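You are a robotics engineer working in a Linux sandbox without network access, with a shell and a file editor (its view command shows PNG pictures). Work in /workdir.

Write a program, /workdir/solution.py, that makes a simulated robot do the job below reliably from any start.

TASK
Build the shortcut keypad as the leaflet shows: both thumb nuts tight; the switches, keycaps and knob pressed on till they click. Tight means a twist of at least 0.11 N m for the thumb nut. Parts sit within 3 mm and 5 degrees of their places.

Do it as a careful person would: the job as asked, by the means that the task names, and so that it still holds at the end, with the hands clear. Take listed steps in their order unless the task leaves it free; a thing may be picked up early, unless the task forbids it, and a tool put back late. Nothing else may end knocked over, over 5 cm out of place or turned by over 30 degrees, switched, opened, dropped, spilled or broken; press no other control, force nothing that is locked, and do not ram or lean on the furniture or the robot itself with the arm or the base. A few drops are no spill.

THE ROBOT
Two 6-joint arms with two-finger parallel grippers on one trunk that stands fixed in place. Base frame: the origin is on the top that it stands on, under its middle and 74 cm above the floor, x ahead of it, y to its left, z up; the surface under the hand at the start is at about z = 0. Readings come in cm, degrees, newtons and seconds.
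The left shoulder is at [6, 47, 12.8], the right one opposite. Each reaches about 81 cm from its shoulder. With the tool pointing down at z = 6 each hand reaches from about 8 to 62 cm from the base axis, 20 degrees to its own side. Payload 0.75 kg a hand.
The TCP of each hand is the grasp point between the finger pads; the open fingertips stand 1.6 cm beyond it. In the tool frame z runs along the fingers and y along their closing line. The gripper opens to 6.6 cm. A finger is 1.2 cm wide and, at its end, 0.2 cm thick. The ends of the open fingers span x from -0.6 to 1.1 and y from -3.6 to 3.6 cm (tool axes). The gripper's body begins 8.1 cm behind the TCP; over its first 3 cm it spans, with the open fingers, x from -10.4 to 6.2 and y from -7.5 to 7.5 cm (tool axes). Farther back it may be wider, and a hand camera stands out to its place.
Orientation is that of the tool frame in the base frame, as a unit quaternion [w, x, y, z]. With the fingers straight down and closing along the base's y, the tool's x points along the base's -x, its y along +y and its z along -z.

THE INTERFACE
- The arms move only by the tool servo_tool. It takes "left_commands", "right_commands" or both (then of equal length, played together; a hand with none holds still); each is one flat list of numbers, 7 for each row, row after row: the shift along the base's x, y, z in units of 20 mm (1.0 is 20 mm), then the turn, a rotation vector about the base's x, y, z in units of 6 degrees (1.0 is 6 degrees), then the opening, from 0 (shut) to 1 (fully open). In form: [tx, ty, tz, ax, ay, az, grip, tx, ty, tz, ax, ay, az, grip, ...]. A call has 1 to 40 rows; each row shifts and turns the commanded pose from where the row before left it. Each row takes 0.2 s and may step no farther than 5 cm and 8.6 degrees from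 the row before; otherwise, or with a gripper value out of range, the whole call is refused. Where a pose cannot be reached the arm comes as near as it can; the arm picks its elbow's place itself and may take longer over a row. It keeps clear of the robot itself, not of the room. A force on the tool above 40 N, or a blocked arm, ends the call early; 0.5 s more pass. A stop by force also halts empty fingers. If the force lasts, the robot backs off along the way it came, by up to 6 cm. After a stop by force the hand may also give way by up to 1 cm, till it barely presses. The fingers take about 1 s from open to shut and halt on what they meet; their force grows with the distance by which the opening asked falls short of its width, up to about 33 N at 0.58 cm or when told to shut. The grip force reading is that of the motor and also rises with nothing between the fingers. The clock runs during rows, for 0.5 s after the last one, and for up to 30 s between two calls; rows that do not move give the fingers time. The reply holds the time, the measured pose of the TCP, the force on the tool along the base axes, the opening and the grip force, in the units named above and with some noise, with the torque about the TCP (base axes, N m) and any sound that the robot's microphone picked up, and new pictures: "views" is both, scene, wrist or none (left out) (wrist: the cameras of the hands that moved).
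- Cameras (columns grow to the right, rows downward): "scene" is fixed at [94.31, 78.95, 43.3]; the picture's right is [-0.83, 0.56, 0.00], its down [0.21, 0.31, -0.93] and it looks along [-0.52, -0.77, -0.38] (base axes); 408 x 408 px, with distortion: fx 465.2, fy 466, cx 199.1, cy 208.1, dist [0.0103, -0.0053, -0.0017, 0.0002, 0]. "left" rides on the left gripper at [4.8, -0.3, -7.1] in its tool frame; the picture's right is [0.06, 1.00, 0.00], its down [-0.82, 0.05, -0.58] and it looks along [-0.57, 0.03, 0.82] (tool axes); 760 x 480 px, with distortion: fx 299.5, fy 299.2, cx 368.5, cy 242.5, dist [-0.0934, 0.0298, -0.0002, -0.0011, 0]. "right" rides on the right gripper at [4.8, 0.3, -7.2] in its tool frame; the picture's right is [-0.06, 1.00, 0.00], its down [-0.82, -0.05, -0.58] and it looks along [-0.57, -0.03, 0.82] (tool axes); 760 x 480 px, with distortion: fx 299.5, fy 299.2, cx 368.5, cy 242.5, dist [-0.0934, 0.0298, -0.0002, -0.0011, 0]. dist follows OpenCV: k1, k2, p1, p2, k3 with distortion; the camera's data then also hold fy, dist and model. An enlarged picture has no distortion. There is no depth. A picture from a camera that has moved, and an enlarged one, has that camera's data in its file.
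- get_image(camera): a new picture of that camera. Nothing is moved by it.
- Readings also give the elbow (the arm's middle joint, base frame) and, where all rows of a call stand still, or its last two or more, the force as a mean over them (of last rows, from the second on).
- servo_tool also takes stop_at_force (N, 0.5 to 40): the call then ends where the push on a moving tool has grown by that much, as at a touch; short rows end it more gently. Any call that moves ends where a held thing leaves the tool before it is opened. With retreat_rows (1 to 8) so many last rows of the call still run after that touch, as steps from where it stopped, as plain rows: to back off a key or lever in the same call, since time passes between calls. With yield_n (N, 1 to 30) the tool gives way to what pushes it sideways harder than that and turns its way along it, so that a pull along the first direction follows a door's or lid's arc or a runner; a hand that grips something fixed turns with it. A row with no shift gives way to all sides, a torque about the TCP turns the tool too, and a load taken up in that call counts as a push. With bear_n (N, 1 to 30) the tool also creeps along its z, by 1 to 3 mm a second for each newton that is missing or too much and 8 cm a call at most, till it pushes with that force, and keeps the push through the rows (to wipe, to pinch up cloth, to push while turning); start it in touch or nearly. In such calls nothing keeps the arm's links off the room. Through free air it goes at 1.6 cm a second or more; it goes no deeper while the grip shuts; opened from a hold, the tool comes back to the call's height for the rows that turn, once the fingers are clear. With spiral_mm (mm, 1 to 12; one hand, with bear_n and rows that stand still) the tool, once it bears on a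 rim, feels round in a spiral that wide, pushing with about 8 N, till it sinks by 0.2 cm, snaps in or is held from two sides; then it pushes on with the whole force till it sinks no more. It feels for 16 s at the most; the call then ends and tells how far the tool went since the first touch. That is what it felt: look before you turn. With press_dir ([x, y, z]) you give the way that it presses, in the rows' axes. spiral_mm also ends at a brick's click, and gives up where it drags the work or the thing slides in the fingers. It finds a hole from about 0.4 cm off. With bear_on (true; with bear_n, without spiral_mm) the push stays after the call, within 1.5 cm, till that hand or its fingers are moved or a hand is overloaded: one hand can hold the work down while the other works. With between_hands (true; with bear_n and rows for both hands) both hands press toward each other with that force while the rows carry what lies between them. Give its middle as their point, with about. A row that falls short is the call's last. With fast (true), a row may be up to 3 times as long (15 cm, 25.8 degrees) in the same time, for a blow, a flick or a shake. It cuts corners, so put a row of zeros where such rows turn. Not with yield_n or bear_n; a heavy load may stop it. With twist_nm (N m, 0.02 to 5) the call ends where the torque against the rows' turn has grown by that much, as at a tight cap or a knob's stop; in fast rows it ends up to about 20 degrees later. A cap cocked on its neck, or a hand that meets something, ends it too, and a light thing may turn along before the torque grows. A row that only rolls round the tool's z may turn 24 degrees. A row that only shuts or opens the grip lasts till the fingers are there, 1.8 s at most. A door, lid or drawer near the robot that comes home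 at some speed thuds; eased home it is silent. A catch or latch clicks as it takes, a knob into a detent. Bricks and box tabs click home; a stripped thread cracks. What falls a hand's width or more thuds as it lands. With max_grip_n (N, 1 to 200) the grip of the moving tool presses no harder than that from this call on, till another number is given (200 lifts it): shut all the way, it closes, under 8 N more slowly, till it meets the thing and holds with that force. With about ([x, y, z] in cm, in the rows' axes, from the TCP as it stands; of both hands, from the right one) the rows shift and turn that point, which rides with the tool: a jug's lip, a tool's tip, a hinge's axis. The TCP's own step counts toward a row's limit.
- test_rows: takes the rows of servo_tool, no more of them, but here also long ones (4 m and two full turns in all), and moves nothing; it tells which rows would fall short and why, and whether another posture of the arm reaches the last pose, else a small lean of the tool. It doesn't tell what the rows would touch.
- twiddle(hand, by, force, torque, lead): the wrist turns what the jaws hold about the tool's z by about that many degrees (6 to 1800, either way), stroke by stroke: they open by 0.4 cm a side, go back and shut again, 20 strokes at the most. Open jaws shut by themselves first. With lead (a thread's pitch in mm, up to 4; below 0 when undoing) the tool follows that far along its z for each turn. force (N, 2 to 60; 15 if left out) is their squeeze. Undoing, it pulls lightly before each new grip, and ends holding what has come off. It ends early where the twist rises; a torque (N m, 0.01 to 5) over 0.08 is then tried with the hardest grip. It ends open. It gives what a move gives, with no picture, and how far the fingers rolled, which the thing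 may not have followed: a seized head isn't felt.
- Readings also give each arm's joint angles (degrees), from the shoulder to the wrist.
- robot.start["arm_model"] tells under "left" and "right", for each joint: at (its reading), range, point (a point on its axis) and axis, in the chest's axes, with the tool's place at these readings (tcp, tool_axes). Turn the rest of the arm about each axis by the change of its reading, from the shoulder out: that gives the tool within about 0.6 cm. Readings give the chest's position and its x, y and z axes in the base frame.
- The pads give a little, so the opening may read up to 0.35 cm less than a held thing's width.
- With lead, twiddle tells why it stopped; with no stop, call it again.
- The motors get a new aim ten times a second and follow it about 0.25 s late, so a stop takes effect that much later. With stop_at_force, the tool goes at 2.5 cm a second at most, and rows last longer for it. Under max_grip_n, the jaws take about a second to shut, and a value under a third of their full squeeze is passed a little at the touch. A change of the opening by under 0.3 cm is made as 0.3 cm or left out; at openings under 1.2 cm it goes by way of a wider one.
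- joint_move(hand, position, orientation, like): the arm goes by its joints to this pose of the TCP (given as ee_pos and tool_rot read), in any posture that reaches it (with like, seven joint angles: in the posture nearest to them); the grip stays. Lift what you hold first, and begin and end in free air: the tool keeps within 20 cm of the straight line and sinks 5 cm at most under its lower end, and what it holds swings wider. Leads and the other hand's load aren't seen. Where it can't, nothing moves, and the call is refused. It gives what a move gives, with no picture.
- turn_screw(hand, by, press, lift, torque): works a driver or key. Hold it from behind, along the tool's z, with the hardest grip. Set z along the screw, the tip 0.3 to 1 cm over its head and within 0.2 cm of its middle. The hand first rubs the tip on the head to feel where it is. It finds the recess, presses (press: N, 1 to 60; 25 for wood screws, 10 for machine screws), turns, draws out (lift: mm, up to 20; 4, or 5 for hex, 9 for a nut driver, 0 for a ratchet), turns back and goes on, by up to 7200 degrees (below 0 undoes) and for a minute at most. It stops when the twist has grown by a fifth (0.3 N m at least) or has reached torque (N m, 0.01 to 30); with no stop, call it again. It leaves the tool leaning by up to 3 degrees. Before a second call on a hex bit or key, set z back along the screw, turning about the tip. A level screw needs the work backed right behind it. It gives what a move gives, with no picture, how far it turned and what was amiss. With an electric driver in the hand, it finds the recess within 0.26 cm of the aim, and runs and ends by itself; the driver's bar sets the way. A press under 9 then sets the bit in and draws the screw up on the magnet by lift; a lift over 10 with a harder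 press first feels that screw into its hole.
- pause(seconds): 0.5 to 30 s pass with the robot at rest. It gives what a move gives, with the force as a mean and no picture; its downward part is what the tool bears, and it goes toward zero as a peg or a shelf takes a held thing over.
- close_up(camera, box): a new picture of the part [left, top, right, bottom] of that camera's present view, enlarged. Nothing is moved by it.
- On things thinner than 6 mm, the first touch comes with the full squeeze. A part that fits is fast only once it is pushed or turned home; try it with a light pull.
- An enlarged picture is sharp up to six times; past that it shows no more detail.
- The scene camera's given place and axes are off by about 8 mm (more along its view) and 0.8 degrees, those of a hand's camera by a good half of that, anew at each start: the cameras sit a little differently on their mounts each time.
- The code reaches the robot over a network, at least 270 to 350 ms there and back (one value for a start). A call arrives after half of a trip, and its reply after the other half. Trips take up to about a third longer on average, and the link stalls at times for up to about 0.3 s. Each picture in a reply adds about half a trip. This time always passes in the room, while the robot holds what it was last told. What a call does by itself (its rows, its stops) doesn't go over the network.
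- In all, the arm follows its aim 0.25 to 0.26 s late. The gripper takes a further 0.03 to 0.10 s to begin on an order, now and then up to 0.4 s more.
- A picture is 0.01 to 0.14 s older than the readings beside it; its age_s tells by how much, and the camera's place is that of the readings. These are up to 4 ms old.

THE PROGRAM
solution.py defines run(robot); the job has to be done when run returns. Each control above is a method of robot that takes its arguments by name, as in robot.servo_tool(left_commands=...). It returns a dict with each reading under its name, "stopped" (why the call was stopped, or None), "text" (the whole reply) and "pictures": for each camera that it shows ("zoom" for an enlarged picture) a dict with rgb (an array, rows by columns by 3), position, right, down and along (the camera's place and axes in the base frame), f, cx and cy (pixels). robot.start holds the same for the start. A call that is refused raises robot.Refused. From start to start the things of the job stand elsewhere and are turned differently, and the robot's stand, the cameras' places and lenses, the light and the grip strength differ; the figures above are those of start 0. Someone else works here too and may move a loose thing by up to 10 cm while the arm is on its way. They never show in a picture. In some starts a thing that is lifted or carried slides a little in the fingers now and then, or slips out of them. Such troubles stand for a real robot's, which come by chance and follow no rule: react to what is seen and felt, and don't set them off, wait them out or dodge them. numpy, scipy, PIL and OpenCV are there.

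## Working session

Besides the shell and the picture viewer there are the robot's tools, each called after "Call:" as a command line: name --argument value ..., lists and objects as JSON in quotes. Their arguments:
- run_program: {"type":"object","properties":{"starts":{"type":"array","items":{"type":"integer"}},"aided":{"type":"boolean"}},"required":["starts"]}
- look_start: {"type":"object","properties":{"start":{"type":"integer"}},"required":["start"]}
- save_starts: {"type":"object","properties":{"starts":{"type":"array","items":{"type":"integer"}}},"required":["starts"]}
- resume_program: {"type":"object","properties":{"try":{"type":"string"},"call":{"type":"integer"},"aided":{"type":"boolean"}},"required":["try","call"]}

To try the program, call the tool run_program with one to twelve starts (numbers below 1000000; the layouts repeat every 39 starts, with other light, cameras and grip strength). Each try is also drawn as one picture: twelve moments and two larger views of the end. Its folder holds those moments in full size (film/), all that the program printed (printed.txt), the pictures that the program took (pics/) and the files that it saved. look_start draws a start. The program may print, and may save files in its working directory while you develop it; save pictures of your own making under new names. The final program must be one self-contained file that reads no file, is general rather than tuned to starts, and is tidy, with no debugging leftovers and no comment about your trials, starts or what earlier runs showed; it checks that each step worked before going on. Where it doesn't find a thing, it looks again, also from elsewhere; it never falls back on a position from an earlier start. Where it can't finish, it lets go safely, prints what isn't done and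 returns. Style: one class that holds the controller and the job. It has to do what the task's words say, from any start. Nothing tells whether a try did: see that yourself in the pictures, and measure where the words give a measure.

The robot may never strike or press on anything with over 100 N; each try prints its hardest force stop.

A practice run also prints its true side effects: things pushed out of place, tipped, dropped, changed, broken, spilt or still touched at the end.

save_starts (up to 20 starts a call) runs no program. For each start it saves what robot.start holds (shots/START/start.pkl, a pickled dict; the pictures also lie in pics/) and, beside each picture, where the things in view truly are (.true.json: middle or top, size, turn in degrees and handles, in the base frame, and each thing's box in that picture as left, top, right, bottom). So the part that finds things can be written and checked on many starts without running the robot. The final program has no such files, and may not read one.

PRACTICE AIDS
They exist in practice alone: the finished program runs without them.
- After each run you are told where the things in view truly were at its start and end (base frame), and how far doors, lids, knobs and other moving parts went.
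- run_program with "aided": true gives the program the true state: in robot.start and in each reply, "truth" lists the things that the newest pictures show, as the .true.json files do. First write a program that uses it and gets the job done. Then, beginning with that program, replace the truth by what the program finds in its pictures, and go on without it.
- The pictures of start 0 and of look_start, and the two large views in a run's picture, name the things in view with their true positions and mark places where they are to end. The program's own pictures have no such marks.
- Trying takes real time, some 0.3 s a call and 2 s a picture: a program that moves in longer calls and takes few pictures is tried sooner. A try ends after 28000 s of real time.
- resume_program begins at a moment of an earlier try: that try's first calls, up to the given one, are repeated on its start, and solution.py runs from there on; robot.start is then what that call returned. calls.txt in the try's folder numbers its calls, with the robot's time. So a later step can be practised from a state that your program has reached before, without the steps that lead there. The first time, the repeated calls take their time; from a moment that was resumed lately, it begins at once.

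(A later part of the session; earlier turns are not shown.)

```bash
cd /workdir; cat src/e_control.py
```

```text
# ---------------------------------------------------------------- the controller and the job

PLAY = np.radians([0.17, 0.95, 0.35, 0.17, 0.2, 0.17])
SCATTER = np.r_[[0.04] * 3, np.radians([0.2] * 3)]
SETBACKS = (LookupError, RuntimeError)
LAYING, KEYING = 0, 3  # stages of the work; the two between them are the nuts
LONG_TILTS, SMALL_TILTS = (15, 25), (0, 12, 25)
CARRY_HEIGHT, LOOKOUT_HEIGHT = 6.0, 15.0
THREAD_START, NUT_PITCH, SNUG_TWIST = 2.93, 0.1, 0.22
PROBES = [(0, 0), (0, 0), *circle(0.26, 0, sides=6)[[0, 3, 1, 4, 2, 5], :2], *circle(0.5, 0, sides=8)[:, :2]]


def part_spec(title, width, pinch, seat, hover, probe=None, blocked=None, top=None, rest=TRAY_FLOOR, period=90):
    """How a part is handled.

    The fingers close on width, with their tips at pinch over its underside. Its underside waits at hover over the
    bench, is lowered to probe, stays above blocked if it has missed, and ends at seat. A part that clicks is
    pressed at top. It lies at rest on its tray, and looks the same again when turned by period (0 if round).
    """
    return Record(**locals())


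PARTS = dict(
    case=part_spec('case', 5.38, 0.7, 0, 0, rest=0, period=360),
    weight=part_spec('brass weight', 1.6, 0.45, 0.47, 1.3, period=180),
    board=part_spec('board', 4.26, -0.5, 1.6, 3.6, 2.55, 2.88, rest=1.32, period=360),
    plate=part_spec('switch plate', 5.39, -0.4, 1.8, 3.6, 2.55, 2.88, rest=1.2, period=360),
    nut=part_spec('thumb nut', 2.44, 0.3, PLATE_TOP, 3.6, 2.6, 3.08, period=0),
    switch=part_spec('key switch', 1.56, 0.55, 1.82, 2.65, 1.8, 2.16, top=1.5),
    knob=part_spec('knob', 2.38, 0.35, 2.6, 3.8, 3.0, 3.28, top=1.7, period=0),
    **{colour: part_spec(f'{colour} keycap', 1.77, 0.25, 2.98, 3.7, 2.85, 3.23, top=1.17) for colour in KEYS})
STEPS = [('weight', 0, 0), ('board', 0, 0), ('plate', 0, 0), *(('nut', x, y) for x, y in STUDS),
         *(('switch', x, 0) for x in KEYS.values()), *((colour, x, 0) for colour, x in KEYS.items()), ('knob', DIAL, 0)]


def alone(name):
    return [(SHAPES[name], np.eye(4))]


def is_part(view, name, found):
    """Whether a fit shows this part. A switch and a nut are both dark, but only the switch has a red middle."""
    if found.share < 0.6 or found.count < 10:
        return False
    middle = project(view, carry(found.pose, oblong(0.4, 0.4, 1.3)))
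    return name not in ('switch', 'nut') or (lookup(paint_map(view, 'red'), middle[None]).mean() > 0.3) == (name == 'switch')


class KeypadBuilder:
    def __init__(self, robot):
        self.robot, self.reply = robot, robot.start
        self.arms = {name: self.new_arm(name) for name in ('left', 'right')}
        self.left, self.right = self.arms.values()
        self.leaflet = flat(34, 21, 0, 90)  # a cautious stand-in till the leaflet has been seen
        self.case, self.stray, self.clicked = None, None, False
        self.mounted, self.started = [], {}

    # ------------------------------------------------------------ readings

    def new_arm(self, name):
        shoulder = np.add(self.reply['chest position'], self.reply['arm_model'][name]['point'][1])
        arm = Record(name=name, shoulder=shoulder, side=np.sign(shoulder[1]), grip=1.0, twist=np.zeros(3), lift=0.0,
                     seen_from=None, load=None, tray=None, parked=False,
                     play=np.r_[PLAY, np.zeros(6)], doubt=np.diag(np.r_[PLAY / 3, np.radians([0.1] * 6), [0] * 6] ** 2))
        self.forget_aim(arm, 0.2)
        view = view_of(self.reply['pictures'][name])
        arm.camera = Record(lens=view.lens, dist=view.dist, size=view.size)
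        arm.eye = self.find_fingers(view, inv(view.pose) @ self.read(arm), self.opening(arm))
        return arm

    def call(self, control, **arguments):
        reply = getattr(self.robot, control)(**arguments)
        self.clicked |= any(sound in str(reply.get('heard')) for sound in ('snap', 'click'))
        self.reply = {**self.reply, **reply}
        return self.reply

    def read(self, arm):
        w, x, y, z = self.reply[arm.name + '_tool_rot']
        return pose(self.reply[arm.name + '_ee_pos'], Rotation.from_quat([x, y, z, w]).as_matrix())

    def opening(self, arm):
        return self.reply[arm.name + '_opening']

    @staticmethod
    def heading(arm, frame):
        x, y, _ = frame[:3, 3] - arm.shoulder
        return np.degrees(np.arctan2(y, x))

    def corrected(self, arm, frame, sense=1):
        """Where the tool truly is at a reading (or, with sense -1, what is read at a true pose)."""
        twist = flat(yaw=self.heading(arm, frame))[:3, :3] @ arm.twist
        return pose(frame[:3, 3] + sense * arm.lift * UP, turn(sense * twist) @ frame[:3, :3])

    def tool(self, arm):
        return self.corrected(arm, self.read(arm))

    # ------------------------------------------------------------ moving

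    def forget_aim(self, arm, shift=0.6):
        """The commanded pose is only known to lie near the reading; the next moves tell where."""
        arm.aim = self.read(arm)
        arm.doubt[12:], arm.doubt[:, 12:] = 0, 0
        arm.doubt[12:, 12:] = np.diag(np.r_[[shift] * 3, np.radians([1.0] * 3)] ** 2)

    def waypoints(self, arm, start, goal, pace):
        """Poses along the straight line, easing in and out, rolling the way that the wrist allows."""
        ends = []
        for frame in (start, goal):
            tilt = righting(-frame[:3, 2])
            heading = self.heading(arm, frame)
            ends.append(np.r_[frame[:3, 3], tilt, heading + wrap(yaw_of(turn(tilt) @ frame[:3, :3] @ DOWN) - heading)])
        change = ends[1] - ends[0]
        angle = np.hypot(np.degrees(norm(change[3:6])), change[6])
        count = int(max(norm(change[:3]) / pace, angle / 7, 2 * norm(change[:3]) ** 0.5 - 1.5)) + 1
        speed = np.minimum(np.minimum(np.arange(1, count + 3), np.arange(count + 2, 0, -1)) ** 1.5, 4)
        states = ends[0] + (np.cumsum(speed) / speed.sum())[:, None] * change
        return [pose(state[:3], turn(-state[3:6]) @ facing(state[6])) for state in states]

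    def send(self, arm, aims):
        """Plays a list of commanded poses, splitting steps that are too long."""
        rows = []
        for aim in aims:
            shift, twist = aim[:3, 3] - arm.aim[:3, 3], np.degrees(turn_of(aim[:3, :3] @ arm.aim[:3, :3].T))
            count = int(max(norm(shift) / 4.9, norm(twist) / 8.5)) + 1
            rows += [[*(shift / 2 / count), *(twist / 6 / count), arm.grip]] * count
            arm.aim = aim
        for first in range(0, len(rows), 40):
            if self.play_rows(arm, rows[first:first + 40]):
                self.forget_aim(arm)
                raise RuntimeError(f"the {arm.name} hand was stopped ({self.reply['stopped']})")
            if arm.load and not self.is_holding(arm):
                self.forget_aim(arm)
                raise RuntimeError(f'the {PARTS[arm.load.name].title} slipped out of the fingers')

    def play_rows(self, arm, rows, **options):
        arm.parked = False
        return self.call('servo_tool', **{arm.name + '_commands': np.ravel(rows).tolist()}, **options)['stopped']

    def is_holding(self, arm):
        return abs(self.opening(arm) - PARTS[arm.load.name].width + 0.1) < 0.42

    def move(self, arm, *goals, pace=2.5, touching=False):
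        """Moves the tool through these true poses, leading each joint by the play that its friction causes."""
        start = self.read(arm)
        first = joints = joints_for(arm.shoulder, start)
        sense, aims = np.zeros(6), []
        for goal in goals:
            goal = self.corrected(arm, goal, -1)
            for waypoint in self.waypoints(arm, start, goal, pace):
                wanted = joints_for(arm.shoulder, waypoint)
                sense = np.where(np.abs(wanted - joints) > 2e-5, np.sign(wanted - joints), sense)
                joints = wanted
                aims.append(chain(arm.shoulder, joints + sense * arm.play[:6] - arm.play[6:])[0])
            start = goal
        eased = aims[-1] if touching else chain(arm.shoulder, joints - arm.play[6:])[0]
        self.send(arm, aims + aims[-1:] * 2 + [eased])
        if not touching:
            self.learn_play(arm, first, sense, aims[-1])

    def travel(self, arm, goal, height):
        """Moves to a pose, crossing with the fingertips at least so high."""
        start = self.tool(arm)
        ends = [raised(frame, max(height - carry(frame, UP * FINGERTIP)[2], 0)) for frame in (start, goal)]
        if norm((goal - start)[:2, 3]) < 1 and norm(between(start, goal)[3:]) < 0.1:
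            ends = []
        self.move(arm, *(frame for frame, end in zip(ends, (start, goal)) if frame[2, 3] > end[2, 3] + 0.3), goal)

    def roll(self, arm, angle, step, lead=0.0, **options):
        """Turns the tool about its own axis, clockwise from above, sinking by lead for each turn. Gives the angle made."""
        count, axis, wrist = int(np.ceil(abs(angle) / step)), arm.aim[:3, 2], arm.name + '_joint angles'
        before = self.reply[wrist][-1]
        row = [*(axis * lead * angle / 720 / count), *(axis * angle / 6 / count), arm.grip]
        stopped = self.play_rows(arm, [row] * count, **options)
        made = before - self.reply[wrist][-1]
        arm.aim = arm.aim @ flat(0, 0, lead * angle / 360, angle)
        if stopped:
            self.forget_aim(arm, 0.3)
        return made

    def learn_play(self, arm, before, sense, aim):
        """A Kalman filter on each joint's play and droop, and on the error of the commanded pose as reckoned."""
        tool = self.read(arm)
        joints = joints_for(arm.shoulder, tool)
        travel = np.degrees(norm((joints - before)[1:5]))
        drift = np.radians([0.003, 0.015, 0.008, 0.003, 0.003, 0.003, 0.008, 0.025, 0.02, 0.02, 0.02, 0.015])
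        arm.doubt[:12, :12] += np.diag(drift ** 2) * (1 + travel)
        per_pose = inv(chain(arm.shoulder, joints)[1])
        moved = (sense != 0) & ((np.abs(joints - before) > np.radians(0.08)) | (PLAY < np.radians(0.25)))
        slopes = np.c_[-np.diag(sense), np.eye(6), per_pose[:, :3], per_pose[:, 3:] @ tool[:3, :3]][moved]
        surprise = (joints - joints_for(arm.shoulder, aim))[moved] - slopes[:, :12] @ arm.play
        noise = (per_pose * SCATTER ** 2 @ per_pose.T + np.eye(6) * np.radians(0.07) ** 2)[np.ix_(moved, moved)]
        gain = arm.doubt @ slopes.T @ inv(slopes @ arm.doubt @ slopes.T + noise)
        change = gain @ surprise
        arm.doubt -= gain @ slopes @ arm.doubt
        arm.play += change[:12]
        arm.play[:6] = np.clip(arm.play[:6], PLAY / 3, PLAY * 2)
        arm.aim = pose(arm.aim[:3, 3] + change[12:15], arm.aim[:3, :3] @ turn(change[15:]))

    def settle(self, arm, goal, tolerance=0.1, tries=6, span=1.0, height=0.15):
        """Moves till the readings put the tool, and what reaches span from it, at the goal.

        The arm scatters by about half a millimetre, so a fine tolerance is met by trying again.
        """
        for attempt in range(tries + 1):
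            tool = self.tool(arm)
            miss = goal[:3, :3].T @ (carry(tool, UP * FINGERTIP) - carry(goal, UP * FINGERTIP))
            twist = turn_of(tool[:3, :3] @ goal[:3, :3].T)
            shift = goal[:3, :3] @ miss
            if np.hypot(norm(shift[:2]), 1.5 * span * twist[2]) < tolerance and abs(shift[2]) < height and norm(twist) < 0.02:
                return True
            if attempt < tries:
                kept = twist * (1, 1, 0) * min(1, 0.007 / (norm(twist[:2]) + 1e-9)) * (norm(shift) < 1.5)
                self.move(arm, pose(goal[:3, 3], turn(kept) @ goal[:3, :3]), pace=1.5)
        return False

    def set_opening(self, arm, width):
        arm.grip = float(np.clip(width / FULL_OPENING, 0, 1))
        self.send(arm, [arm.aim] * 2)

    def park(self, arm):
        if not arm.parked:
            self.travel(arm, pinching((42, 36 * arm.side, LOOKOUT_HEIGHT), 0), LOOKOUT_HEIGHT - 2)
            arm.parked = True

    def make_way_for(self, arm):
        self.park(self.left if arm is self.right else self.right)

    def spare(self, arm, tools):
        return leeway(arm.shoulder, self.leaflet, tools)

    # ------------------------------------------------------------ seeing

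    @staticmethod
    def find_fingers(view, guess, opening):
        """The tool's pose in its camera's frame, from the fingers' outlines."""
        spread = np.array([0.5, 0.5, 0.7, 0.4, 0.4, 0.4])
        rough = fit(view, jaws(np.eye(4), opening), guess, spread, search=36, reaches=(16, 12, 8, 5))
        return fit(view, jaws(np.eye(4), opening), rough.pose, spread, reaches=(5, 3, 2), prior=guess).pose

    def look(self, arm, around=None, width=None):
        """A picture from a hand's camera, enlarged to a field so many cm wide around a point if one is given."""
        if around is None:
            view = view_of(self.robot.get_image(camera=arm.name)['pictures'][arm.name])
        else:
            whole, size = arm.camera, arm.camera.size
            point = carry(arm.eye @ inv(self.tool(arm)), [around])
            half = size / 2 * np.clip(width * whole.lens[0, 0] / point[0, 2] / size[0], 0.2, 0.9)
            middle = np.clip(project(whole, point)[0], half, size - half)
            box = [int(value) for value in (*(middle - half), *(middle + half))]
            view = view_of(self.robot.close_up(camera=arm.name, box=box)['pictures']['zoom'])
        view.arm, view.reading = arm, self.read(arm)
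        view.blockers = jaws(arm.eye, self.opening(arm))
        view.pose = self.corrected(arm, view.reading) @ inv(arm.eye)
        return view

    def level(self, view, group, guess, slack=1.0, others=()):
        """Fits a large thing that lies flat, and corrects the hand's tilt and height by it."""
        arm = view.arm
        doubt = 3.0
        if arm.seen_from is not None:
            change = between(arm.seen_from, view.reading)
            tilted = np.degrees(norm(arm.seen_from[:3, 2] - view.reading[:3, 2]))
            doubt = min(doubt, 0.3 + 0.03 * norm(change[:3]) + 0.05 * tilted + 0.3 * abs(change[5]))
        found = self.locate(view, group, guess, np.array([slack, slack, 0.25 * doubt, doubt, doubt, 4 * slack]), others)
        found.levelled = found.share > 0.55 and found.count > 40
        if found.levelled:
            tool = self.corrected(arm, view.reading)
            twist = turn(righting(found.place[:3, 2])) @ tool[:3, :3] @ view.reading[:3, :3].T
            arm.twist = flat(yaw=-self.heading(arm, tool))[:3, :3] @ turn_of(twist)
            arm.lift += guess[2, 3] - (self.corrected(arm, view.reading) @ inv(arm.eye) @ found.pose)[2, 3]
            arm.seen_from = view.reading
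            view.pose = self.corrected(arm, view.reading) @ inv(arm.eye)
            found.place = view.pose @ found.pose
        return found

    @staticmethod
    def locate(view, group, guess, spread, others=()):
        """Fits a group near its guessed place in the room."""
        to_camera = inv(view.pose)
        start = to_camera @ guess
        search = np.clip(2 * max(spread[:3]) * view.lens[0, 0] / norm(start[:3, 3]), 6, 120)
        reaches = [reach for reach in (30, 20, 12, 8) if reach < 0.7 * search] + [5, 3, 2.5, 2]
        others = view.blockers + [(shape, to_camera @ place) for shape, place in others]
        found = fit(view, group, start, np.array(spread), others, search, reaches)
        found.place = view.pose @ found.pose
        return found
```

```bash
cd /workdir; sed -n 1,300p src/f_job.py
```

```text
    # ------------------------------------------------------------ finding things

    def body(self):
        """The case with the long part that lies uppermost in it."""
        layers = [name for name, _, _ in self.mounted if name in ('weight', 'board', 'plate')]
        return alone('case') + [(SHAPES[name], flat(z=PARTS[name].seat)) for name in layers[-1:]]

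    def fittings(self):
        """The small parts that are mounted, as they stand in the room."""
        return [(SHAPES[name], self.case @ flat(x, y, PARTS[name].seat)) for name, x, y in self.mounted[3:]]

    def lookouts(self, arm, target, yaw):
        """Up to four poses from which a hand's camera sees all round a point, the first looking toward about yaw."""
        poses = []
        for aside in (0, -35, 35, -70, 70, -110, 110, -145, 145, 180):
            options = [pinching(carry(flat(*target[:2], 0, yaw + aside), (-back, 0, LOOKOUT_HEIGHT)), yaw + aside, tilt)
                       for back, tilt in ((3, 20), (8, 20), (8, 0), (13, 0), (19, 0), (25, 0))]
            poses += [option for option in options if self.spare(arm, option) > 1.5][:1]
        return poses[:4]

    def best_match(self, view, group, spots, spread):
        """Of some scanned spots, the place where the picture confirms most of a large thing, or None."""
        fits = [self.locate(view, group, spot, spread) for spot in spots[:5]]
        fits = [found for found in fits if found.share > 0.72 and max(found.doubt[:2]) < 0.5]
        return levelled(max(fits, key=lambda found: found.share * found.count).place, 0) if fits else None

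    def spot_large(self, view, group, near, radius):
        """Scans a picture for a large thing on the bench and levels the hand by it. Gives its place, or None."""
        spots = scan(view, group, near[:3, 3], radius, np.arange(-60, 61, 6) + yaw_of(near), 1.0)
        place = self.best_match(view, group, spots, (1.5, 1.5, 0.7, 3, 3, 6))
        if place is not None:
            found = self.level(view, group, place, 1.5)
            return levelled(found.place, 0) if found.levelled else None
        return None

    def find_large(self, arm, title, group, near, yaw):
        self.make_way_for(arm)
        for lookout in self.lookouts(arm, near[:3, 3], yaw):
            self.travel(arm, lookout, LOOKOUT_HEIGHT)
            place = self.spot_large(self.look(arm), group, near, 22)
            if place is not None:
                return place
        raise LookupError(f'the {title} is nowhere to be seen')

    def find_case(self):
        arm = min(self.arms.values(), key=lambda arm: norm(arm.shoulder - self.case[:3, 3]))
        self.case = self.find_large(arm, 'case', self.body(), self.case, -70 * arm.side)

    def find_leaflet(self):
        for x, y in ((36, 17), (36, 27), (33, 20)):
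            self.travel(self.left, pinching((x, y, LOOKOUT_HEIGHT + 2), 0, 28), LOOKOUT_HEIGHT)
            view = self.look(self.left)
            self.level(view, alone('tray'), self.left.tray)
            spots = scan(view, alone('leaflet'), (x - 6, y, 0), 16, np.arange(60, 121, 5), 1.0)
            place = self.best_match(view, alone('leaflet'), spots, (1, 1, 0.1, 0.7, 0.7, 3))
            if place is not None:
                return place
        raise LookupError('the leaflet is nowhere to be seen')

    def square_up(self, arm):
        """Corrects a hand's heading by how far its tray seems to shift when the hand moves."""
        start = self.tool(arm)
        self.move(arm, pose(flat(yaw=self.heading(arm, start))[:3, 0] * -14) @ start)
        found = self.level(self.look(arm), alone('tray'), arm.tray, 1.0)
        way, slip = (self.tool(arm) - start)[:3, 3], (found.place - arm.tray)[:3, 3]
        angle = np.cross(way, slip)[2] / (way @ way)
        if found.levelled and abs(angle) < 0.15 and abs(way @ slip) < 0.06 * (way @ way):
            arm.twist[2] += angle
            arm.tray = levelled(self.tool(arm) @ inv(arm.eye) @ found.pose, 0)

    def survey(self):
        """Finds the trays, the leaflet and the case: roughly with the fixed camera, then well with the hands."""
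        scene = view_of(self.reply['pictures']['scene'])

        def roughly(name, y):
            spots = scan(scene, alone(name), (48, y, 0), 24, np.arange(42, 139, 6), 1.0)
            return spots[0] if spots else flat(48, y, 0, 90)

        self.case = roughly('case', 0)
        for arm in (self.right, self.left):
            arm.tray = self.find_large(arm, 'tray', alone('tray'), roughly('tray', 28 * arm.side), 90 * arm.side)
            self.square_up(arm)
        self.leaflet = self.find_leaflet()
        self.find_case()

    def rest_height(self, name, point):
        """How high a loose part's underside lies at a point: on a tray, on the case or on the bench."""
        if (np.abs(carry(inv(self.case), point)[:2]) < (10.2, 2.7)).all():
            return PLATE_TOP if len(self.mounted) >= 3 else PARTS[name].seat
        return PARTS[name].rest if any(off_tray(arm.tray, point) < 0 for arm in self.arms.values()) else 0.0

    def spot_part(self, view, name, near, radius):
        """Scans a picture for a loose part. Of several alike, gives the one that is easiest to reach."""
        part, places = PARTS[name], []
        long, reference = part.period > 90, yaw_of(view.arm.tray)
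        yaws = reference + (np.arange(-60, 61, 5) if long else (-30, 0, 30) if part.period else np.zeros(1))
        hidden = [(shape, self.case @ at) for shape, at in self.body()] * (near[2] < 1.5 and not long) + self.fittings()
        for spot in scan(view, alone(name), near, radius, yaws, 0.6 if long else 0.35):
            spread = (0.6, 0.6, 0.3, 1, 1, 3 if long else 15 if part.period else 0.01)
            found = self.locate(view, alone(name), spot, spread, hidden)
            if is_part(view, name, found) and off_leaflet(self.leaflet, found.place[:3, 3]) > 1:
                height = self.rest_height(name, found.place[:3, 3])
                eye, seen = view.pose[:3, 3], found.place[:3, 3]
                yaw = reference + wrap(yaw_of(found.place) - reference, part.period or 1e-9)
                place = flat(*(eye + (seen - eye) * (height - eye[2]) / (seen - eye)[2]), yaw)
                alike = name in ('switch', 'nut')
                places.append((norm(place[:3, 3] - view.arm.shoulder) if alike else -found.share * found.count, place))
        return min(places, key=lambda option: option[0])[1] if places else None

    def find_part(self, arm, name):
        """Looks for a loose part where the last one was lost, if one was, and on and about the hand's tray."""
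        self.make_way_for(arm)
        searches = [(self.stray, lookout) for lookout in self.lookouts(arm, self.stray, 90 * arm.side)[:2]
                    ] if self.stray is not None else []
        searches += [(None, lookout) for lookout in self.lookouts(arm, arm.tray[:3, 3], 90 * arm.side)]
        self.stray = None
        for stray, lookout in searches:
            self.travel(arm, lookout, LOOKOUT_HEIGHT - 4)
            view = self.look(arm)
            if stray is None:
                found = self.level(view, alone('tray'), arm.tray, 1.5)
                place = levelled(found.place, 0) if found.levelled else self.spot_large(view, alone('tray'), arm.tray, 14)
                arm.tray = arm.tray if place is None else place
            middles = [(*arm.tray[:2, 3], PARTS[name].rest)] if stray is None else [
                (*stray[:2], height) for height in (self.rest_height(name, self.case[:3, 3]), 0.2)]
            for middle in middles:
                place = self.spot_part(view, name, np.array(middle), 22 if stray is None else 15)
                if place is not None:
                    return place
        raise LookupError(f'no loose {PARTS[name].title} is to be seen')

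    def inspect(self, arm, name, place, slack, view=None):
        """Measures a part near its expected place, with an enlarged picture if it is small."""
        part, view = PARTS[name], view or self.look(arm)
        swing = 0.01 if not part.period else 3 if part.period > 90 else 6
        found = self.locate(view, alone(name), place, (slack, slack, 0.3, 1, 1, swing), self.fittings())
        if part.top and found.share > 0.5:
            view = self.look(arm, found.place[:3, 3], 7.5)
            found = self.locate(view, alone(name), found.place, (0.1, 0.1, 0.3, 0.7, 0.7, swing / 2), self.fittings())
        if found.share < 0.5:
            raise LookupError(f'the {part.title} is not where it was expected')
        return found.place

    def refit_load(self, view, slack):
        """Finds the held part between the fingers, where it may have slid or swung."""
        arm, load = view.arm, view.arm.load
        part = PARTS[load.name]
        spread = np.array([slack, 0.05, slack, 1, 12 * slack, 1 if part.period else 0.01])
        guess = arm.eye @ load.at
        search = 2 * slack * view.lens[0, 0] / norm(guess[:3, 3])
        found = fit(view, alone(load.name), guess, spread, view.blockers, search, (12, 8, 5, 3, 2.5, 2))
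        if found.share > 0.45:
            load.at = inv(arm.eye) @ found.pose
        return found.share > 0.45

    def sight(self, arm, slack, extra=()):
        """Measures the case, and the held part above it, in one picture."""
        view = self.look(arm)
        if arm.load:
            if not (self.refit_load(view, 0.15) or self.refit_load(view, 0.6)):
                raise RuntimeError(f'the {PARTS[arm.load.name].title} sits askew in the fingers')
            view.blockers.append((SHAPES[arm.load.name], arm.eye @ arm.load.at))
        for allowed in (slack, 2.0):
            found = self.level(view, self.body() + list(extra), self.case, allowed, self.fittings())
            if found.share > 0.55 and found.count > 25:
                self.case = levelled(found.place, 0)
                return view
        raise LookupError('the case is not where it was expected')

    # ------------------------------------------------------------ bringing the case within reach

    def best_tilt(self, arm, places, points, yaw, tilts):
        """The most that an arm has to spare at all of some points on the case, with any one of some tilts."""
        return np.max([np.min([self.spare(arm, places @ pinching(point, yaw, tilt)) for point in points], 0).clip(None, 3.5)
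                       - 0.03 * (tilt - tilts[0]) for tilt in tilts], 0)

    def spare_round(self, arm, places, stud, yaws):
        """What an upright hand has to spare over a stud while it faces each of these ways."""
        spots = np.broadcast_to(np.eye(4), places.shape).copy()
        spots[..., :3, 3] = (places @ flat(*stud, 2.8))[..., :3, 3]
        return np.array([self.spare(arm, spots @ pinching((0, 0, 0), yaw, 0, ROLL_AXIS)) for yaw in yaws])

    def nut_options(self, places, stud):
        """(spare, the hand that turns the nut, x): with an x, the left hand passes the nut on by way of the plate there."""
        def placing(arm, point, tilt):
            return self.spare(arm, places @ pinching((*point, PLATE_TOP + 2), 0, tilt)) + 0.5

        strokes = {name: minimum_filter1d(self.spare_round(arm, places, stud, range(0, 360, 30)), 6, axis=0, mode='wrap').max(0)
                   for name, arm in self.arms.items()}
        direct = placing(self.left, stud, SMALL_TILTS[-1])
        options = [(np.minimum(strokes[name], direct).clip(None, 3.5) - 0.1 * (arm is self.right), arm, None)
                   for name, arm in self.arms.items()]
        for x in (3.0, 0.6, -1.8, -4.2):
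            passed = [placing(self.left, (x, 0), SMALL_TILTS[-1]), placing(self.right, (x, 0), 0), placing(self.right, stud, 0)]
            options.append((np.min([strokes['right'], *passed], 0).clip(None, 3.5) - 0.5, self.right, x))
        return options

    def comfort(self, places, stage):
        """What the arms have to spare for a stage of the work, with the case at these places."""
        if stage == LAYING:
            return self.best_tilt(self.right, places, ((0, 0, 1), (0, -4, 5), (0, 4, 5)), 180, LONG_TILTS)
        if stage < KEYING:
            return np.max([option[0] for option in self.nut_options(places, STUDS[stage - 1])], 0)
        points = ((KEYS['red'], 0, 2.5), (KEYS['red'] - 1, 0, CARRY_HEIGHT), (DIAL, 0, 3))
        return np.minimum(self.best_tilt(self.left, places, points, 0, SMALL_TILTS[:2]),
                          self.best_tilt(self.left, places, points, 0, SMALL_TILTS[2:]))

    def gaps(self, places):
        """How far the case stays from the leaflet and the end of the work area, and from the trays."""
        rim = spread_out(places, CASE_RIM)
        bounds = np.minimum(off_leaflet(self.leaflet, rim), self.left.tray[1, 3] + 11 - rim[..., 1])
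        return bounds.min(-1), np.min([off_tray(arm.tray, rim).min(-1) for arm in self.arms.values()], 0)

    def case_grips(self, stage):
        """(arm, x, grasp) for the ways to hold the case. Once it is screwed together the left hand may lift it by its middle."""
        holds = [(arm, x, tilt) for arm in self.arms.values() for x, tilt in ((2.5, 18), (4.5, 18), (6.5, 20), (8, 25))]
        holds += [(self.left, 0, 20)] * (stage == KEYING)
        return [(arm, x, pinching((arm.side * x, 0, PARTS['case'].pinch), 90 - 90 * arm.side, tilt)) for arm, x, tilt in holds]

    def route(self, stage):
        """The places that lead the case to where it suits a stage best, and at which of them it has to be aloft."""
        places = bench_grid(self.leaflet)
        bounds, trays = self.gaps(places)
        apart = norm(places[..., :2, 3] - self.case[:2, 3], axis=-1) + 10 * norm(places[..., :2, 0] - self.case[:2, 0], axis=-1)
        start = np.unravel_index(apart.argmin(), apart.shape)
        aloft, reach = trays < min(0.7, trays[start]), np.full(apart.shape, -np.inf)
        for arm, x, grasp in self.case_grips(stage):
            free = (bounds >= min(0.7, bounds[start])) & (~aloft | (x == 0))
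            reach[free] = np.maximum(reach[free], self.spare(arm, places[free] @ grasp))
        skew, gap = np.abs(BENCH_TURNS).clip(None, 45), np.minimum(bounds, trays)
        cramp = (np.clip(2.5 - np.array([bounds, trays, reach]), 0, 2.5) ** 2).sum(0) - 0.3 * trays.clip(None, 0)
        costs = travel_costs(np.where(reach > -0.5, 1 + skew / 15 + cramp, np.inf), start)
        cells = np.argwhere(np.isfinite(costs) & (gap > 1) | (costs == 0))
        price = (costs + 40 * np.maximum(2 - gap, 0) ** 2 + skew)[tuple(cells.T)]
        for later in range(stage, KEYING + 1):
            lack = np.maximum(3 - self.comfort(places[tuple(cells.T)], later), 0)
            price += 100 * lack ** 2 if later == stage else np.minimum(12 * lack ** 2, 40)
            order = np.argsort(price)[:2000]
            cells, price = cells[order], price[order]
        way = way_to(costs, cells[0])
        return places[way], aloft[way]

    def bring_case(self, stage):
        """Moves the case till the arms can do this stage of the work on it with ease."""
        for _ in range(5):
            now = self.comfort(self.case, stage)
            if now > 2.2:
                return
            way, aloft = self.route(stage)
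            leg = self.choose_leg(way, aloft, stage)
            if leg is None or self.comfort(way[-1], stage) < now + 0.7:
                break
            self.shift_case(*leg)
        if self.comfort(self.case, stage) < -0.5:
            raise RuntimeError('there is no room to work on the case')

    def choose_leg(self, way, aloft, stage):
        """The hold that takes the case farthest along a way: (arm, grasp, the places it gets through, how high)."""
        options = []
        for arm, x, grasp in self.case_grips(stage):
            spare = self.spare(arm, way @ grasp)
            count = np.argmin([*((spare > min(spare[0] - 0.5, -0.5)) & (~aloft | (x == 0))), False])
            count = np.flatnonzero(~aloft[:count]).max(initial=0) + 1
            if count > 1 and spare[0] > -0.5:
                merit = count + 60 * min(spare[0] - 1.2, 0) + min(spare[:count].min(), 2) - 0.2 * x
                options.append((merit, arm, grasp, way[:count], 3.5 if aloft[:count].any() else 0.3))
        return max(options, key=lambda option: option[0])[1:] if options else None

    def shift_case(self, arm, grasp, way, height):
        """Slides or carries the case along a way."""
        self.make_way_for(arm)
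        arm.grip, expected = 1.0, self.case
        for height in (8, 4):
            self.travel(arm, raised(self.case, height) @ grasp, 8)
            self.sight(arm, 1.0)
        if norm(between(expected, self.case)[:3]) > 2.5:
            return
        self.settle(arm, raised(self.case, 2.2) @ grasp, 0.2, height=0.4)
        self.settle(arm, self.case @ grasp, 0.2, 3, height=0.25)
        self.clasp(arm, 'case', self.case)
        self.settle(arm, raised(self.case, height) @ inv(arm.load.at), 0.4, 3, height=0.5)
        for last in way[::-1][:-1:6][::-1]:
            self.move(arm, raised(last, height) @ inv(arm.load.at), pace=1.5)
            self.case = levelled(self.tool(arm) @ arm.load.at, 0)
        self.settle(arm, raised(last, 0.2) @ inv(arm.load.at), 0.3, 2, height=0.5)
        self.move(arm, raised(last, -0.1) @ inv(arm.load.at), pace=1, touching=True)
        self.case = levelled(self.tool(arm) @ arm.load.at, 0)
        self.release(arm, 6)
        self.sight(arm, 1.0)

    # ------------------------------------------------------------ taking and leaving parts

    def choose_grasp(self, arm, name, place, seats):
        """The tool's pose in a part's frame that suits both where the part lies and where it goes."""
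        part, options = PARTS[name], []
        ways = [(180, tilt) for tilt in LONG_TILTS] if part.period > 90 else [(0, tilt) for tilt in SMALL_TILTS] + [(180, 0)]
        for yaw, tilt in ways:
            dip = 0 if part.period > 90 else 0.4 * np.sin(np.radians(tilt))
            tips = max(part.pinch + dip, 0.2 - place[2, 3])
            grasp = pinching(UP * tips, yaw, tilt)
```

```bash
cd /workdir; sed -n 301,620p src/f_job.py
```

```text
            spare = min(self.spare(arm, frame @ grasp) for frame in (place, raised(place, 5), *seats))
            outward = arm.side * (carry(place @ grasp, (-10.4, 0, -8.1))[1] - arm.tray[1, 3]) - 13
            options.append((min(spare, 3) - 0.03 * tilt - 0.1 * (yaw > 0) - 0.1 * max(outward, 0), grasp))
        return max(options, key=lambda option: option[0])[1]

    def clasp(self, arm, name, place):
        self.set_opening(arm, 0)
        arm.load = Record(name=name, at=inv(self.tool(arm)) @ place, source=place)
        if not self.is_holding(arm):
            raise RuntimeError(f'the fingers missed the {PARTS[name].title}')

    def release(self, arm, rise):
        """Opens the fingers a little wider than what they hold and lifts them clear."""
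        load, arm.load = arm.load, None
        self.set_opening(arm, PARTS[load.name].width + 1.2)
        self.move(arm, raised(self.tool(arm), rise))

    def pick(self, arm, name, place, grasp):
        """Closes in on a part, measuring it on the way down, takes it and lifts it."""
        part, rest = PARTS[name], place[2, 3]
        arm.grip = min((part.width + 1.3) / FULL_OPENING, 1)
        for height, slack in ((5, 0.8), (2, 0.4)):
            self.travel(arm, raised(place, height) @ grasp, CARRY_HEIGHT)
            view = self.look(arm)
            if name in ('board', 'plate'):
                self.level(view, alone(name), place, slack)
            elif rest == PLATE_TOP:
                self.level(view, self.body(), self.case, slack, self.fittings() + [(SHAPES[name], place)])
            elif height > 2:
                self.level(view, alone('tray'), arm.tray, 1.0)
            seen = self.inspect(arm, name, place, slack, view)
            place = levelled(seen, seen[2, 3] if part.top else rest)
        if part.period > 90:
            self.settle(arm, raised(place, 1.4) @ grasp, 0.15, 3, height=0.3)
        self.settle(arm, place @ grasp, 0.12, 5, height=0.1)
        self.clasp(arm, name, place)
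        arm.load.at[1, 3] = 0
        self.move(arm, raised(place, 4.5) @ grasp)
        view = self.look(arm, (self.tool(arm) @ arm.load.at)[:3, 3], 7.5) if part.top else self.look(arm)
        if not (self.refit_load(view, 0.2) or self.refit_load(view, 0.6)):
            raise RuntimeError(f'the {part.title} sits askew in the fingers')

    def set_down(self, arm, place):
        """Stands the held part on a level spot and lets go of it."""
        self.travel(arm, raised(place, 0.7) @ inv(arm.load.at), CARRY_HEIGHT + 0.5)
        self.settle(arm, raised(place, 0.5) @ inv(arm.load.at), 0.15, 3, height=0.2)
        self.move(arm, raised(place, -0.15) @ inv(arm.load.at), pace=1, touching=True)
        self.release(arm, 4)

    def recover(self):
        """After a setback: lays a part that is still held back where it came from, and lifts the hands clear."""
        for arm in self.arms.values():
            try:
                if arm.load and arm.load.name != 'case':
                    if self.is_holding(arm):
                        self.stray = arm.load.source[:3, 3]
                        self.set_down(arm, arm.load.source)
                    else:
                        self.stray = (self.tool(arm) @ arm.load.at)[:3, 3]
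            except SETBACKS as setback:
                print(f'Then {setback}.')
            try:
                if arm.load:
                    self.release(arm, 2)
                if not arm.parked:
                    self.move(arm, raised(self.tool(arm), max(10 - self.tool(arm)[2, 3], 0)))
            except SETBACKS as setback:
                print(f'Then {setback}.')

    # ------------------------------------------------------------ mounting parts

    def over(self, arm, seat, height, offset=(0, 0)):
        """The tool pose that holds its part above a seat on the case."""
        return self.case @ flat(*offset, height) @ seat @ inv(arm.load.at)

    def height_of_load(self, arm):
        return (self.tool(arm) @ arm.load.at)[2, 3]

    def bring_over(self, arm, seat):
        """Carries a small part to just above its seat, measuring both on the way down."""
        self.travel(arm, self.over(arm, seat, CARRY_HEIGHT), CARRY_HEIGHT)
        self.sight(arm, 1.0)
        self.move(arm, self.over(arm, seat, PARTS[arm.load.name].hover + 0.7))
        self.sight(arm, 0.3)

    def lower_on(self, arm, seat, span=1.0):
        """Lowers the held part till it has found its stud, hole or stem, feeling round about while it is blocked."""
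        part = PARTS[arm.load.name]
        for offset in PROBES:
            self.settle(arm, self.over(arm, seat, part.hover, offset), 0.05 + 0.002 * span, 10, span, 0.12)
            self.move(arm, self.over(arm, seat, part.probe, offset), pace=1, touching=True)
            if self.height_of_load(arm) < part.blocked:
                return offset
            self.move(arm, self.over(arm, seat, part.hover + 0.5, offset))
            if part.period > 90:
                self.refit_load(self.look(arm), 0.15)
            else:
                self.sight(arm, 0.3)
        raise RuntimeError(f'the {part.title} does not go onto its seat')

    def is_seated(self, arm, name, seat, height):
        """Tells from a picture whether a part sits so high on its seat; if not, notes where to look for it."""
        part = PARTS[name]
        place = self.case @ raised(seat, height)
        self.stray = place[:3, 3]
        view = self.look(arm)
        whole = alone('case') if part.period > 90 else self.body()
        case = self.level(view, whole, self.case, 0.5, self.fittings() + [(SHAPES[name], place)])
        if case.share > 0.55 and case.count > 25:
            self.case = levelled(case.place, 0)
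            place = self.case @ raised(seat, height)
        if part.top:
            view = self.look(arm, place[:3, 3], 7.5)
        hidden = self.fittings() + [(SHAPES['case'], self.case)] * (name == 'weight')
        found = self.locate(view, alone(name), place, (0.3, 0.3, 0.4, 3, 3, 3 if part.period else 0.01), hidden)
        miss = between(place, found.place)
        if found.share > 0.45 and norm(miss[:3]) < 0.3 and np.degrees(norm(miss[3:])) < (2.5 if part.period > 90 else 6):
            self.stray = None
        return self.stray is None

    def lay_in(self, name):
        """Lays the weight in its pocket, or the board or the plate over the studs."""
        arm, part, seat = self.right, PARTS[name], np.eye(4)
        place = self.find_part(arm, name)
        self.pick(arm, name, place, self.choose_grasp(arm, name, place, [self.case @ flat(0, y, 5.5) for y in (-4, 4)]))
        sightings = []
        for side in (-4, 4):
            self.travel(arm, self.over(arm, seat, 5.5, (0, side)), 5.5)
            self.sight(arm, 1.0)
            sightings.append(self.case)
        self.case = stepped(sightings[0], between(*sightings) / 2)
        self.move(arm, self.over(arm, seat, 5.5))
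        self.settle(arm, self.over(arm, seat, part.hover + 0.8), 0.2, 3, height=0.4)
        if name == 'weight':
            self.sight(arm, 0.3)
            self.settle(arm, self.over(arm, seat, part.hover), 0.045, 25, 5.5)
        else:
            self.refit_load(self.look(arm), 0.15)
            offset = self.lower_on(arm, seat, 8.6)
            self.move(arm, self.over(arm, seat, part.seat - 0.05, offset), pace=1, touching=True)
        self.release(arm, 5)
        if not self.is_seated(arm, name, seat, part.seat):
            raise RuntimeError(f'the {part.title} is not in its place')

    def press_on(self, name, x):
        """Sets a switch, a keycap or the knob on its seat and presses till it clicks."""
        arm, part, seat = self.left, PARTS[name], flat(x)
        place = self.find_part(arm, name)
        grasp = self.choose_grasp(arm, name, place, [self.case @ flat(x, 0, z) for z in (part.seat, CARRY_HEIGHT)])
        self.pick(arm, name, place, grasp)
        self.bring_over(arm, seat)
        self.clicked = False
        offset = self.lower_on(arm, seat)
        self.push(arm, self.over(arm, seat, part.seat, offset), (0, 0.3, 0.6))
        self.release(arm, 2.5)
        for _ in range(2):
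            if not self.clicked:
                self.press_with_tips(arm, part, x, grasp)
        self.move(arm, raised(self.tool(arm), 1.5))
        if not (self.is_seated(arm, name, seat, part.seat) or self.clicked):
            raise RuntimeError(f'the {part.title} is not in its place')
        self.stray = None
        return self.clicked

    def push(self, arm, level, depths):
        """Aims ever deeper below a pose, which presses ever harder, till there is a click or the push is firm."""
        for depth in depths:
            if self.clicked or self.reply[arm.name + '_contact_force'][2] > 31:
                break
            self.move(arm, raised(level, -depth), pace=1, touching=True)

    def press_with_tips(self, arm, part, x, grasp):
        self.set_opening(arm, 0)
        tilt = lean_of(grasp)
        top = pinching((x, 0, part.seat + part.top), yaw_of(grasp @ pose(rotation=DOWN)), tilt, PAD_MIDDLE - 0.35 * (tilt > 5))
        self.move(arm, raised(self.case @ top, 1.5))
        self.sight(arm, 0.3)
        self.settle(arm, raised(self.case @ top, 0.8), 0.08, 8, height=0.2)
        self.push(arm, self.case @ top, np.arange(0.3, 1.9, 0.25))
        self.move(arm, raised(self.case @ top, 2.5))

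    def start_nut(self, stud, x):
        """Sets a nut on a stud, where its thread catches. With an x, the left hand passes it to the right one there."""
        arm, seat = self.left, flat(*stud)
        place = self.find_part(arm, 'nut')
        spot = seat if x is None else flat(x)
        self.pick(arm, 'nut', place, self.choose_grasp(arm, 'nut', place, [self.case @ raised(spot, z) for z in (3, CARRY_HEIGHT)]))
        if x is not None:
            self.travel(arm, self.over(arm, spot, CARRY_HEIGHT - 1), CARRY_HEIGHT)
            self.sight(arm, 1.0)
            self.set_down(arm, self.case @ raised(spot, PLATE_TOP))
            self.stray = carry(self.case, (x, 0, PLATE_TOP))
            arm, grasp = self.right, pinching(UP * 0.5, 0)
            self.make_way_for(arm)
            self.travel(arm, self.case @ raised(spot, PLATE_TOP + 5) @ grasp, CARRY_HEIGHT + 2)
            self.sight(arm, 1.0, [(SHAPES['nut'], raised(spot, PLATE_TOP))])
            self.pick(arm, 'nut', self.case @ raised(spot, PLATE_TOP), grasp)
            self.stray = None
        self.bring_over(arm, seat)
        self.lower_on(arm, seat)
        self.release(arm, 4)
        if not self.is_seated(arm, 'nut', seat, THREAD_START):
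            raise RuntimeError('the thumb nut has not caught on its stud')

    def stroke_for(self, arm, stud):
        """The way that a hand faces at the start of its longest free stroke on a stud, and that stroke's angle."""
        yaws = self.heading(arm, self.case @ flat(*stud)) + np.arange(150, -151, -10)
        spare = self.spare_round(arm, self.case, stud, yaws)
        runs, _ = label(spare > min(2, minimum_filter1d(spare, 13, mode='constant', cval=-99).max()) - 0.01)
        longest = yaws[runs == np.bincount(runs)[1:].argmax() + 1]
        return longest[0], longest[0] - longest[-1]

    def nut_on(self, stud):
        """A started nut in the case's frame, as far down as its turns have brought it."""
        return SHAPES['nut'], flat(*stud, max(THREAD_START - NUT_PITCH * self.started[stud] / 360, PLATE_TOP))

    def regrip_nut(self, arm, stud):
        """Opens, rolls back and takes the nut anew with the fingertips clear of the plate. Gives the stroke's angle."""
        arm.load = None
        self.set_opening(arm, 3.6)
        yaw, stroke = self.stroke_for(arm, stud)
        heading = self.heading(arm, self.tool(arm))
        back = wrap(yaw - heading) - wrap(yaw_of(self.tool(arm) @ pose(rotation=DOWN)) - heading)
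        if abs(back) > 5:
            self.roll(arm, -back, 24)
        self.sight(arm, 0.4, [self.nut_on(stud)])
        self.settle(arm, pinching(carry(self.case, (*stud, 2.9)), yaw, 0, ROLL_AXIS), 0.12, 5, height=0.12)
        self.clasp(arm, 'nut', self.case @ flat(*stud, PLATE_TOP))
        arm.load = None
        return stroke

    def twist(self, arm):
        """The torque with which the nut resists the wrist, in N m."""
        return -np.dot(self.reply[arm.name + '_moment'], self.read(arm)[:3, 2])

    def screw_on(self, stud):
        """Starts a nut on a stud, runs it down stroke by stroke and makes it tight."""
        _, arm, x = max(self.nut_options(self.case, stud), key=lambda option: option[0])
        if stud not in self.started:
            self.start_nut(stud, x)
            self.started[stud] = 0.0
        self.make_way_for(arm)
        arm.grip = 3.6 / FULL_OPENING
        self.travel(arm, pinching(carry(self.case, (*stud, 6.5)), self.stroke_for(arm, stud)[0], 0, ROLL_AXIS), CARRY_HEIGHT + 1)
        self.sight(arm, 1.0, [self.nut_on(stud)])
        while self.started[stud] < 4000:
            stroke = self.regrip_nut(arm, stud)
            near_end = self.started[stud] + stroke > 1750
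            self.started[stud] += self.roll(arm, stroke, 8 if near_end else 24, NUT_PITCH, twist_nm=0.1 if near_end else 0.16)
            if self.reply['stopped'] and self.snug_up(arm, stud):
                self.set_opening(arm, 4)
                self.move(arm, raised(self.tool(arm), 4))
                if not self.is_seated(arm, 'nut', flat(*stud), PLATE_TOP):
                    raise RuntimeError('the thumb nut is not down on the plate')
                return
        raise RuntimeError('the thumb nut does not get tight')

    def snug_up(self, arm, stud):
        """Turns a nut on in small steps while bearing down on it. Tells whether it then resists with enough twist."""
        self.regrip_nut(arm, stud)
        self.send(arm, [raised(arm.aim, -0.35)])
        twists = []
        for _ in range(9):
            self.started[stud] += self.roll(arm, 4, 4)
            twists.append(self.twist(arm))
            if len(twists) > 1 and np.mean(twists[-2:]) > SNUG_TWIST:
                break
        self.send(arm, [raised(arm.aim, 0.35)])
        return np.mean(twists[-2:]) > SNUG_TWIST - 0.04

    # ------------------------------------------------------------ the job

    def mount(self, name, x, y):
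        """One step of the leaflet, begun anew after a setback."""
        for attempt in range(5):
            try:
                if attempt:
                    self.find_case()
                if name == 'nut':
                    self.bring_case(1 + STUDS.index((x, y)))
                    self.screw_on((x, y))
                elif PARTS[name].top:
                    self.bring_case(KEYING)
                    if not self.press_on(name, x):
                        print(f'The {PARTS[name].title} is pressed home firmly, but no click was heard.')
                else:
                    self.bring_case(LAYING)
                    self.lay_in(name)
                self.mounted.append((name, x, y))
                return
            except SETBACKS as setback:
                print(f'Setback with the {PARTS[name].title}: {setback}.')
                self.recover()
        raise RuntimeError(f'the {PARTS[name].title} could not be mounted')

    def build(self):
        try:
            if self.case is None:
                self.survey()
            for step in STEPS[len(self.mounted):]:
                self.mount(*step)
            print('The keypad is built.')
        except (*SETBACKS, self.robot.Refused) as failure:
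            self.recover()
            missing = ', '.join(PARTS[name].title for name, _, _ in STEPS[len(self.mounted):])
            print(f'Stopped, as {failure}. Not mounted: {missing}.')
        for arm in self.arms.values():
            self.park(arm)


def run(robot):
    KeypadBuilder(robot).build()
```

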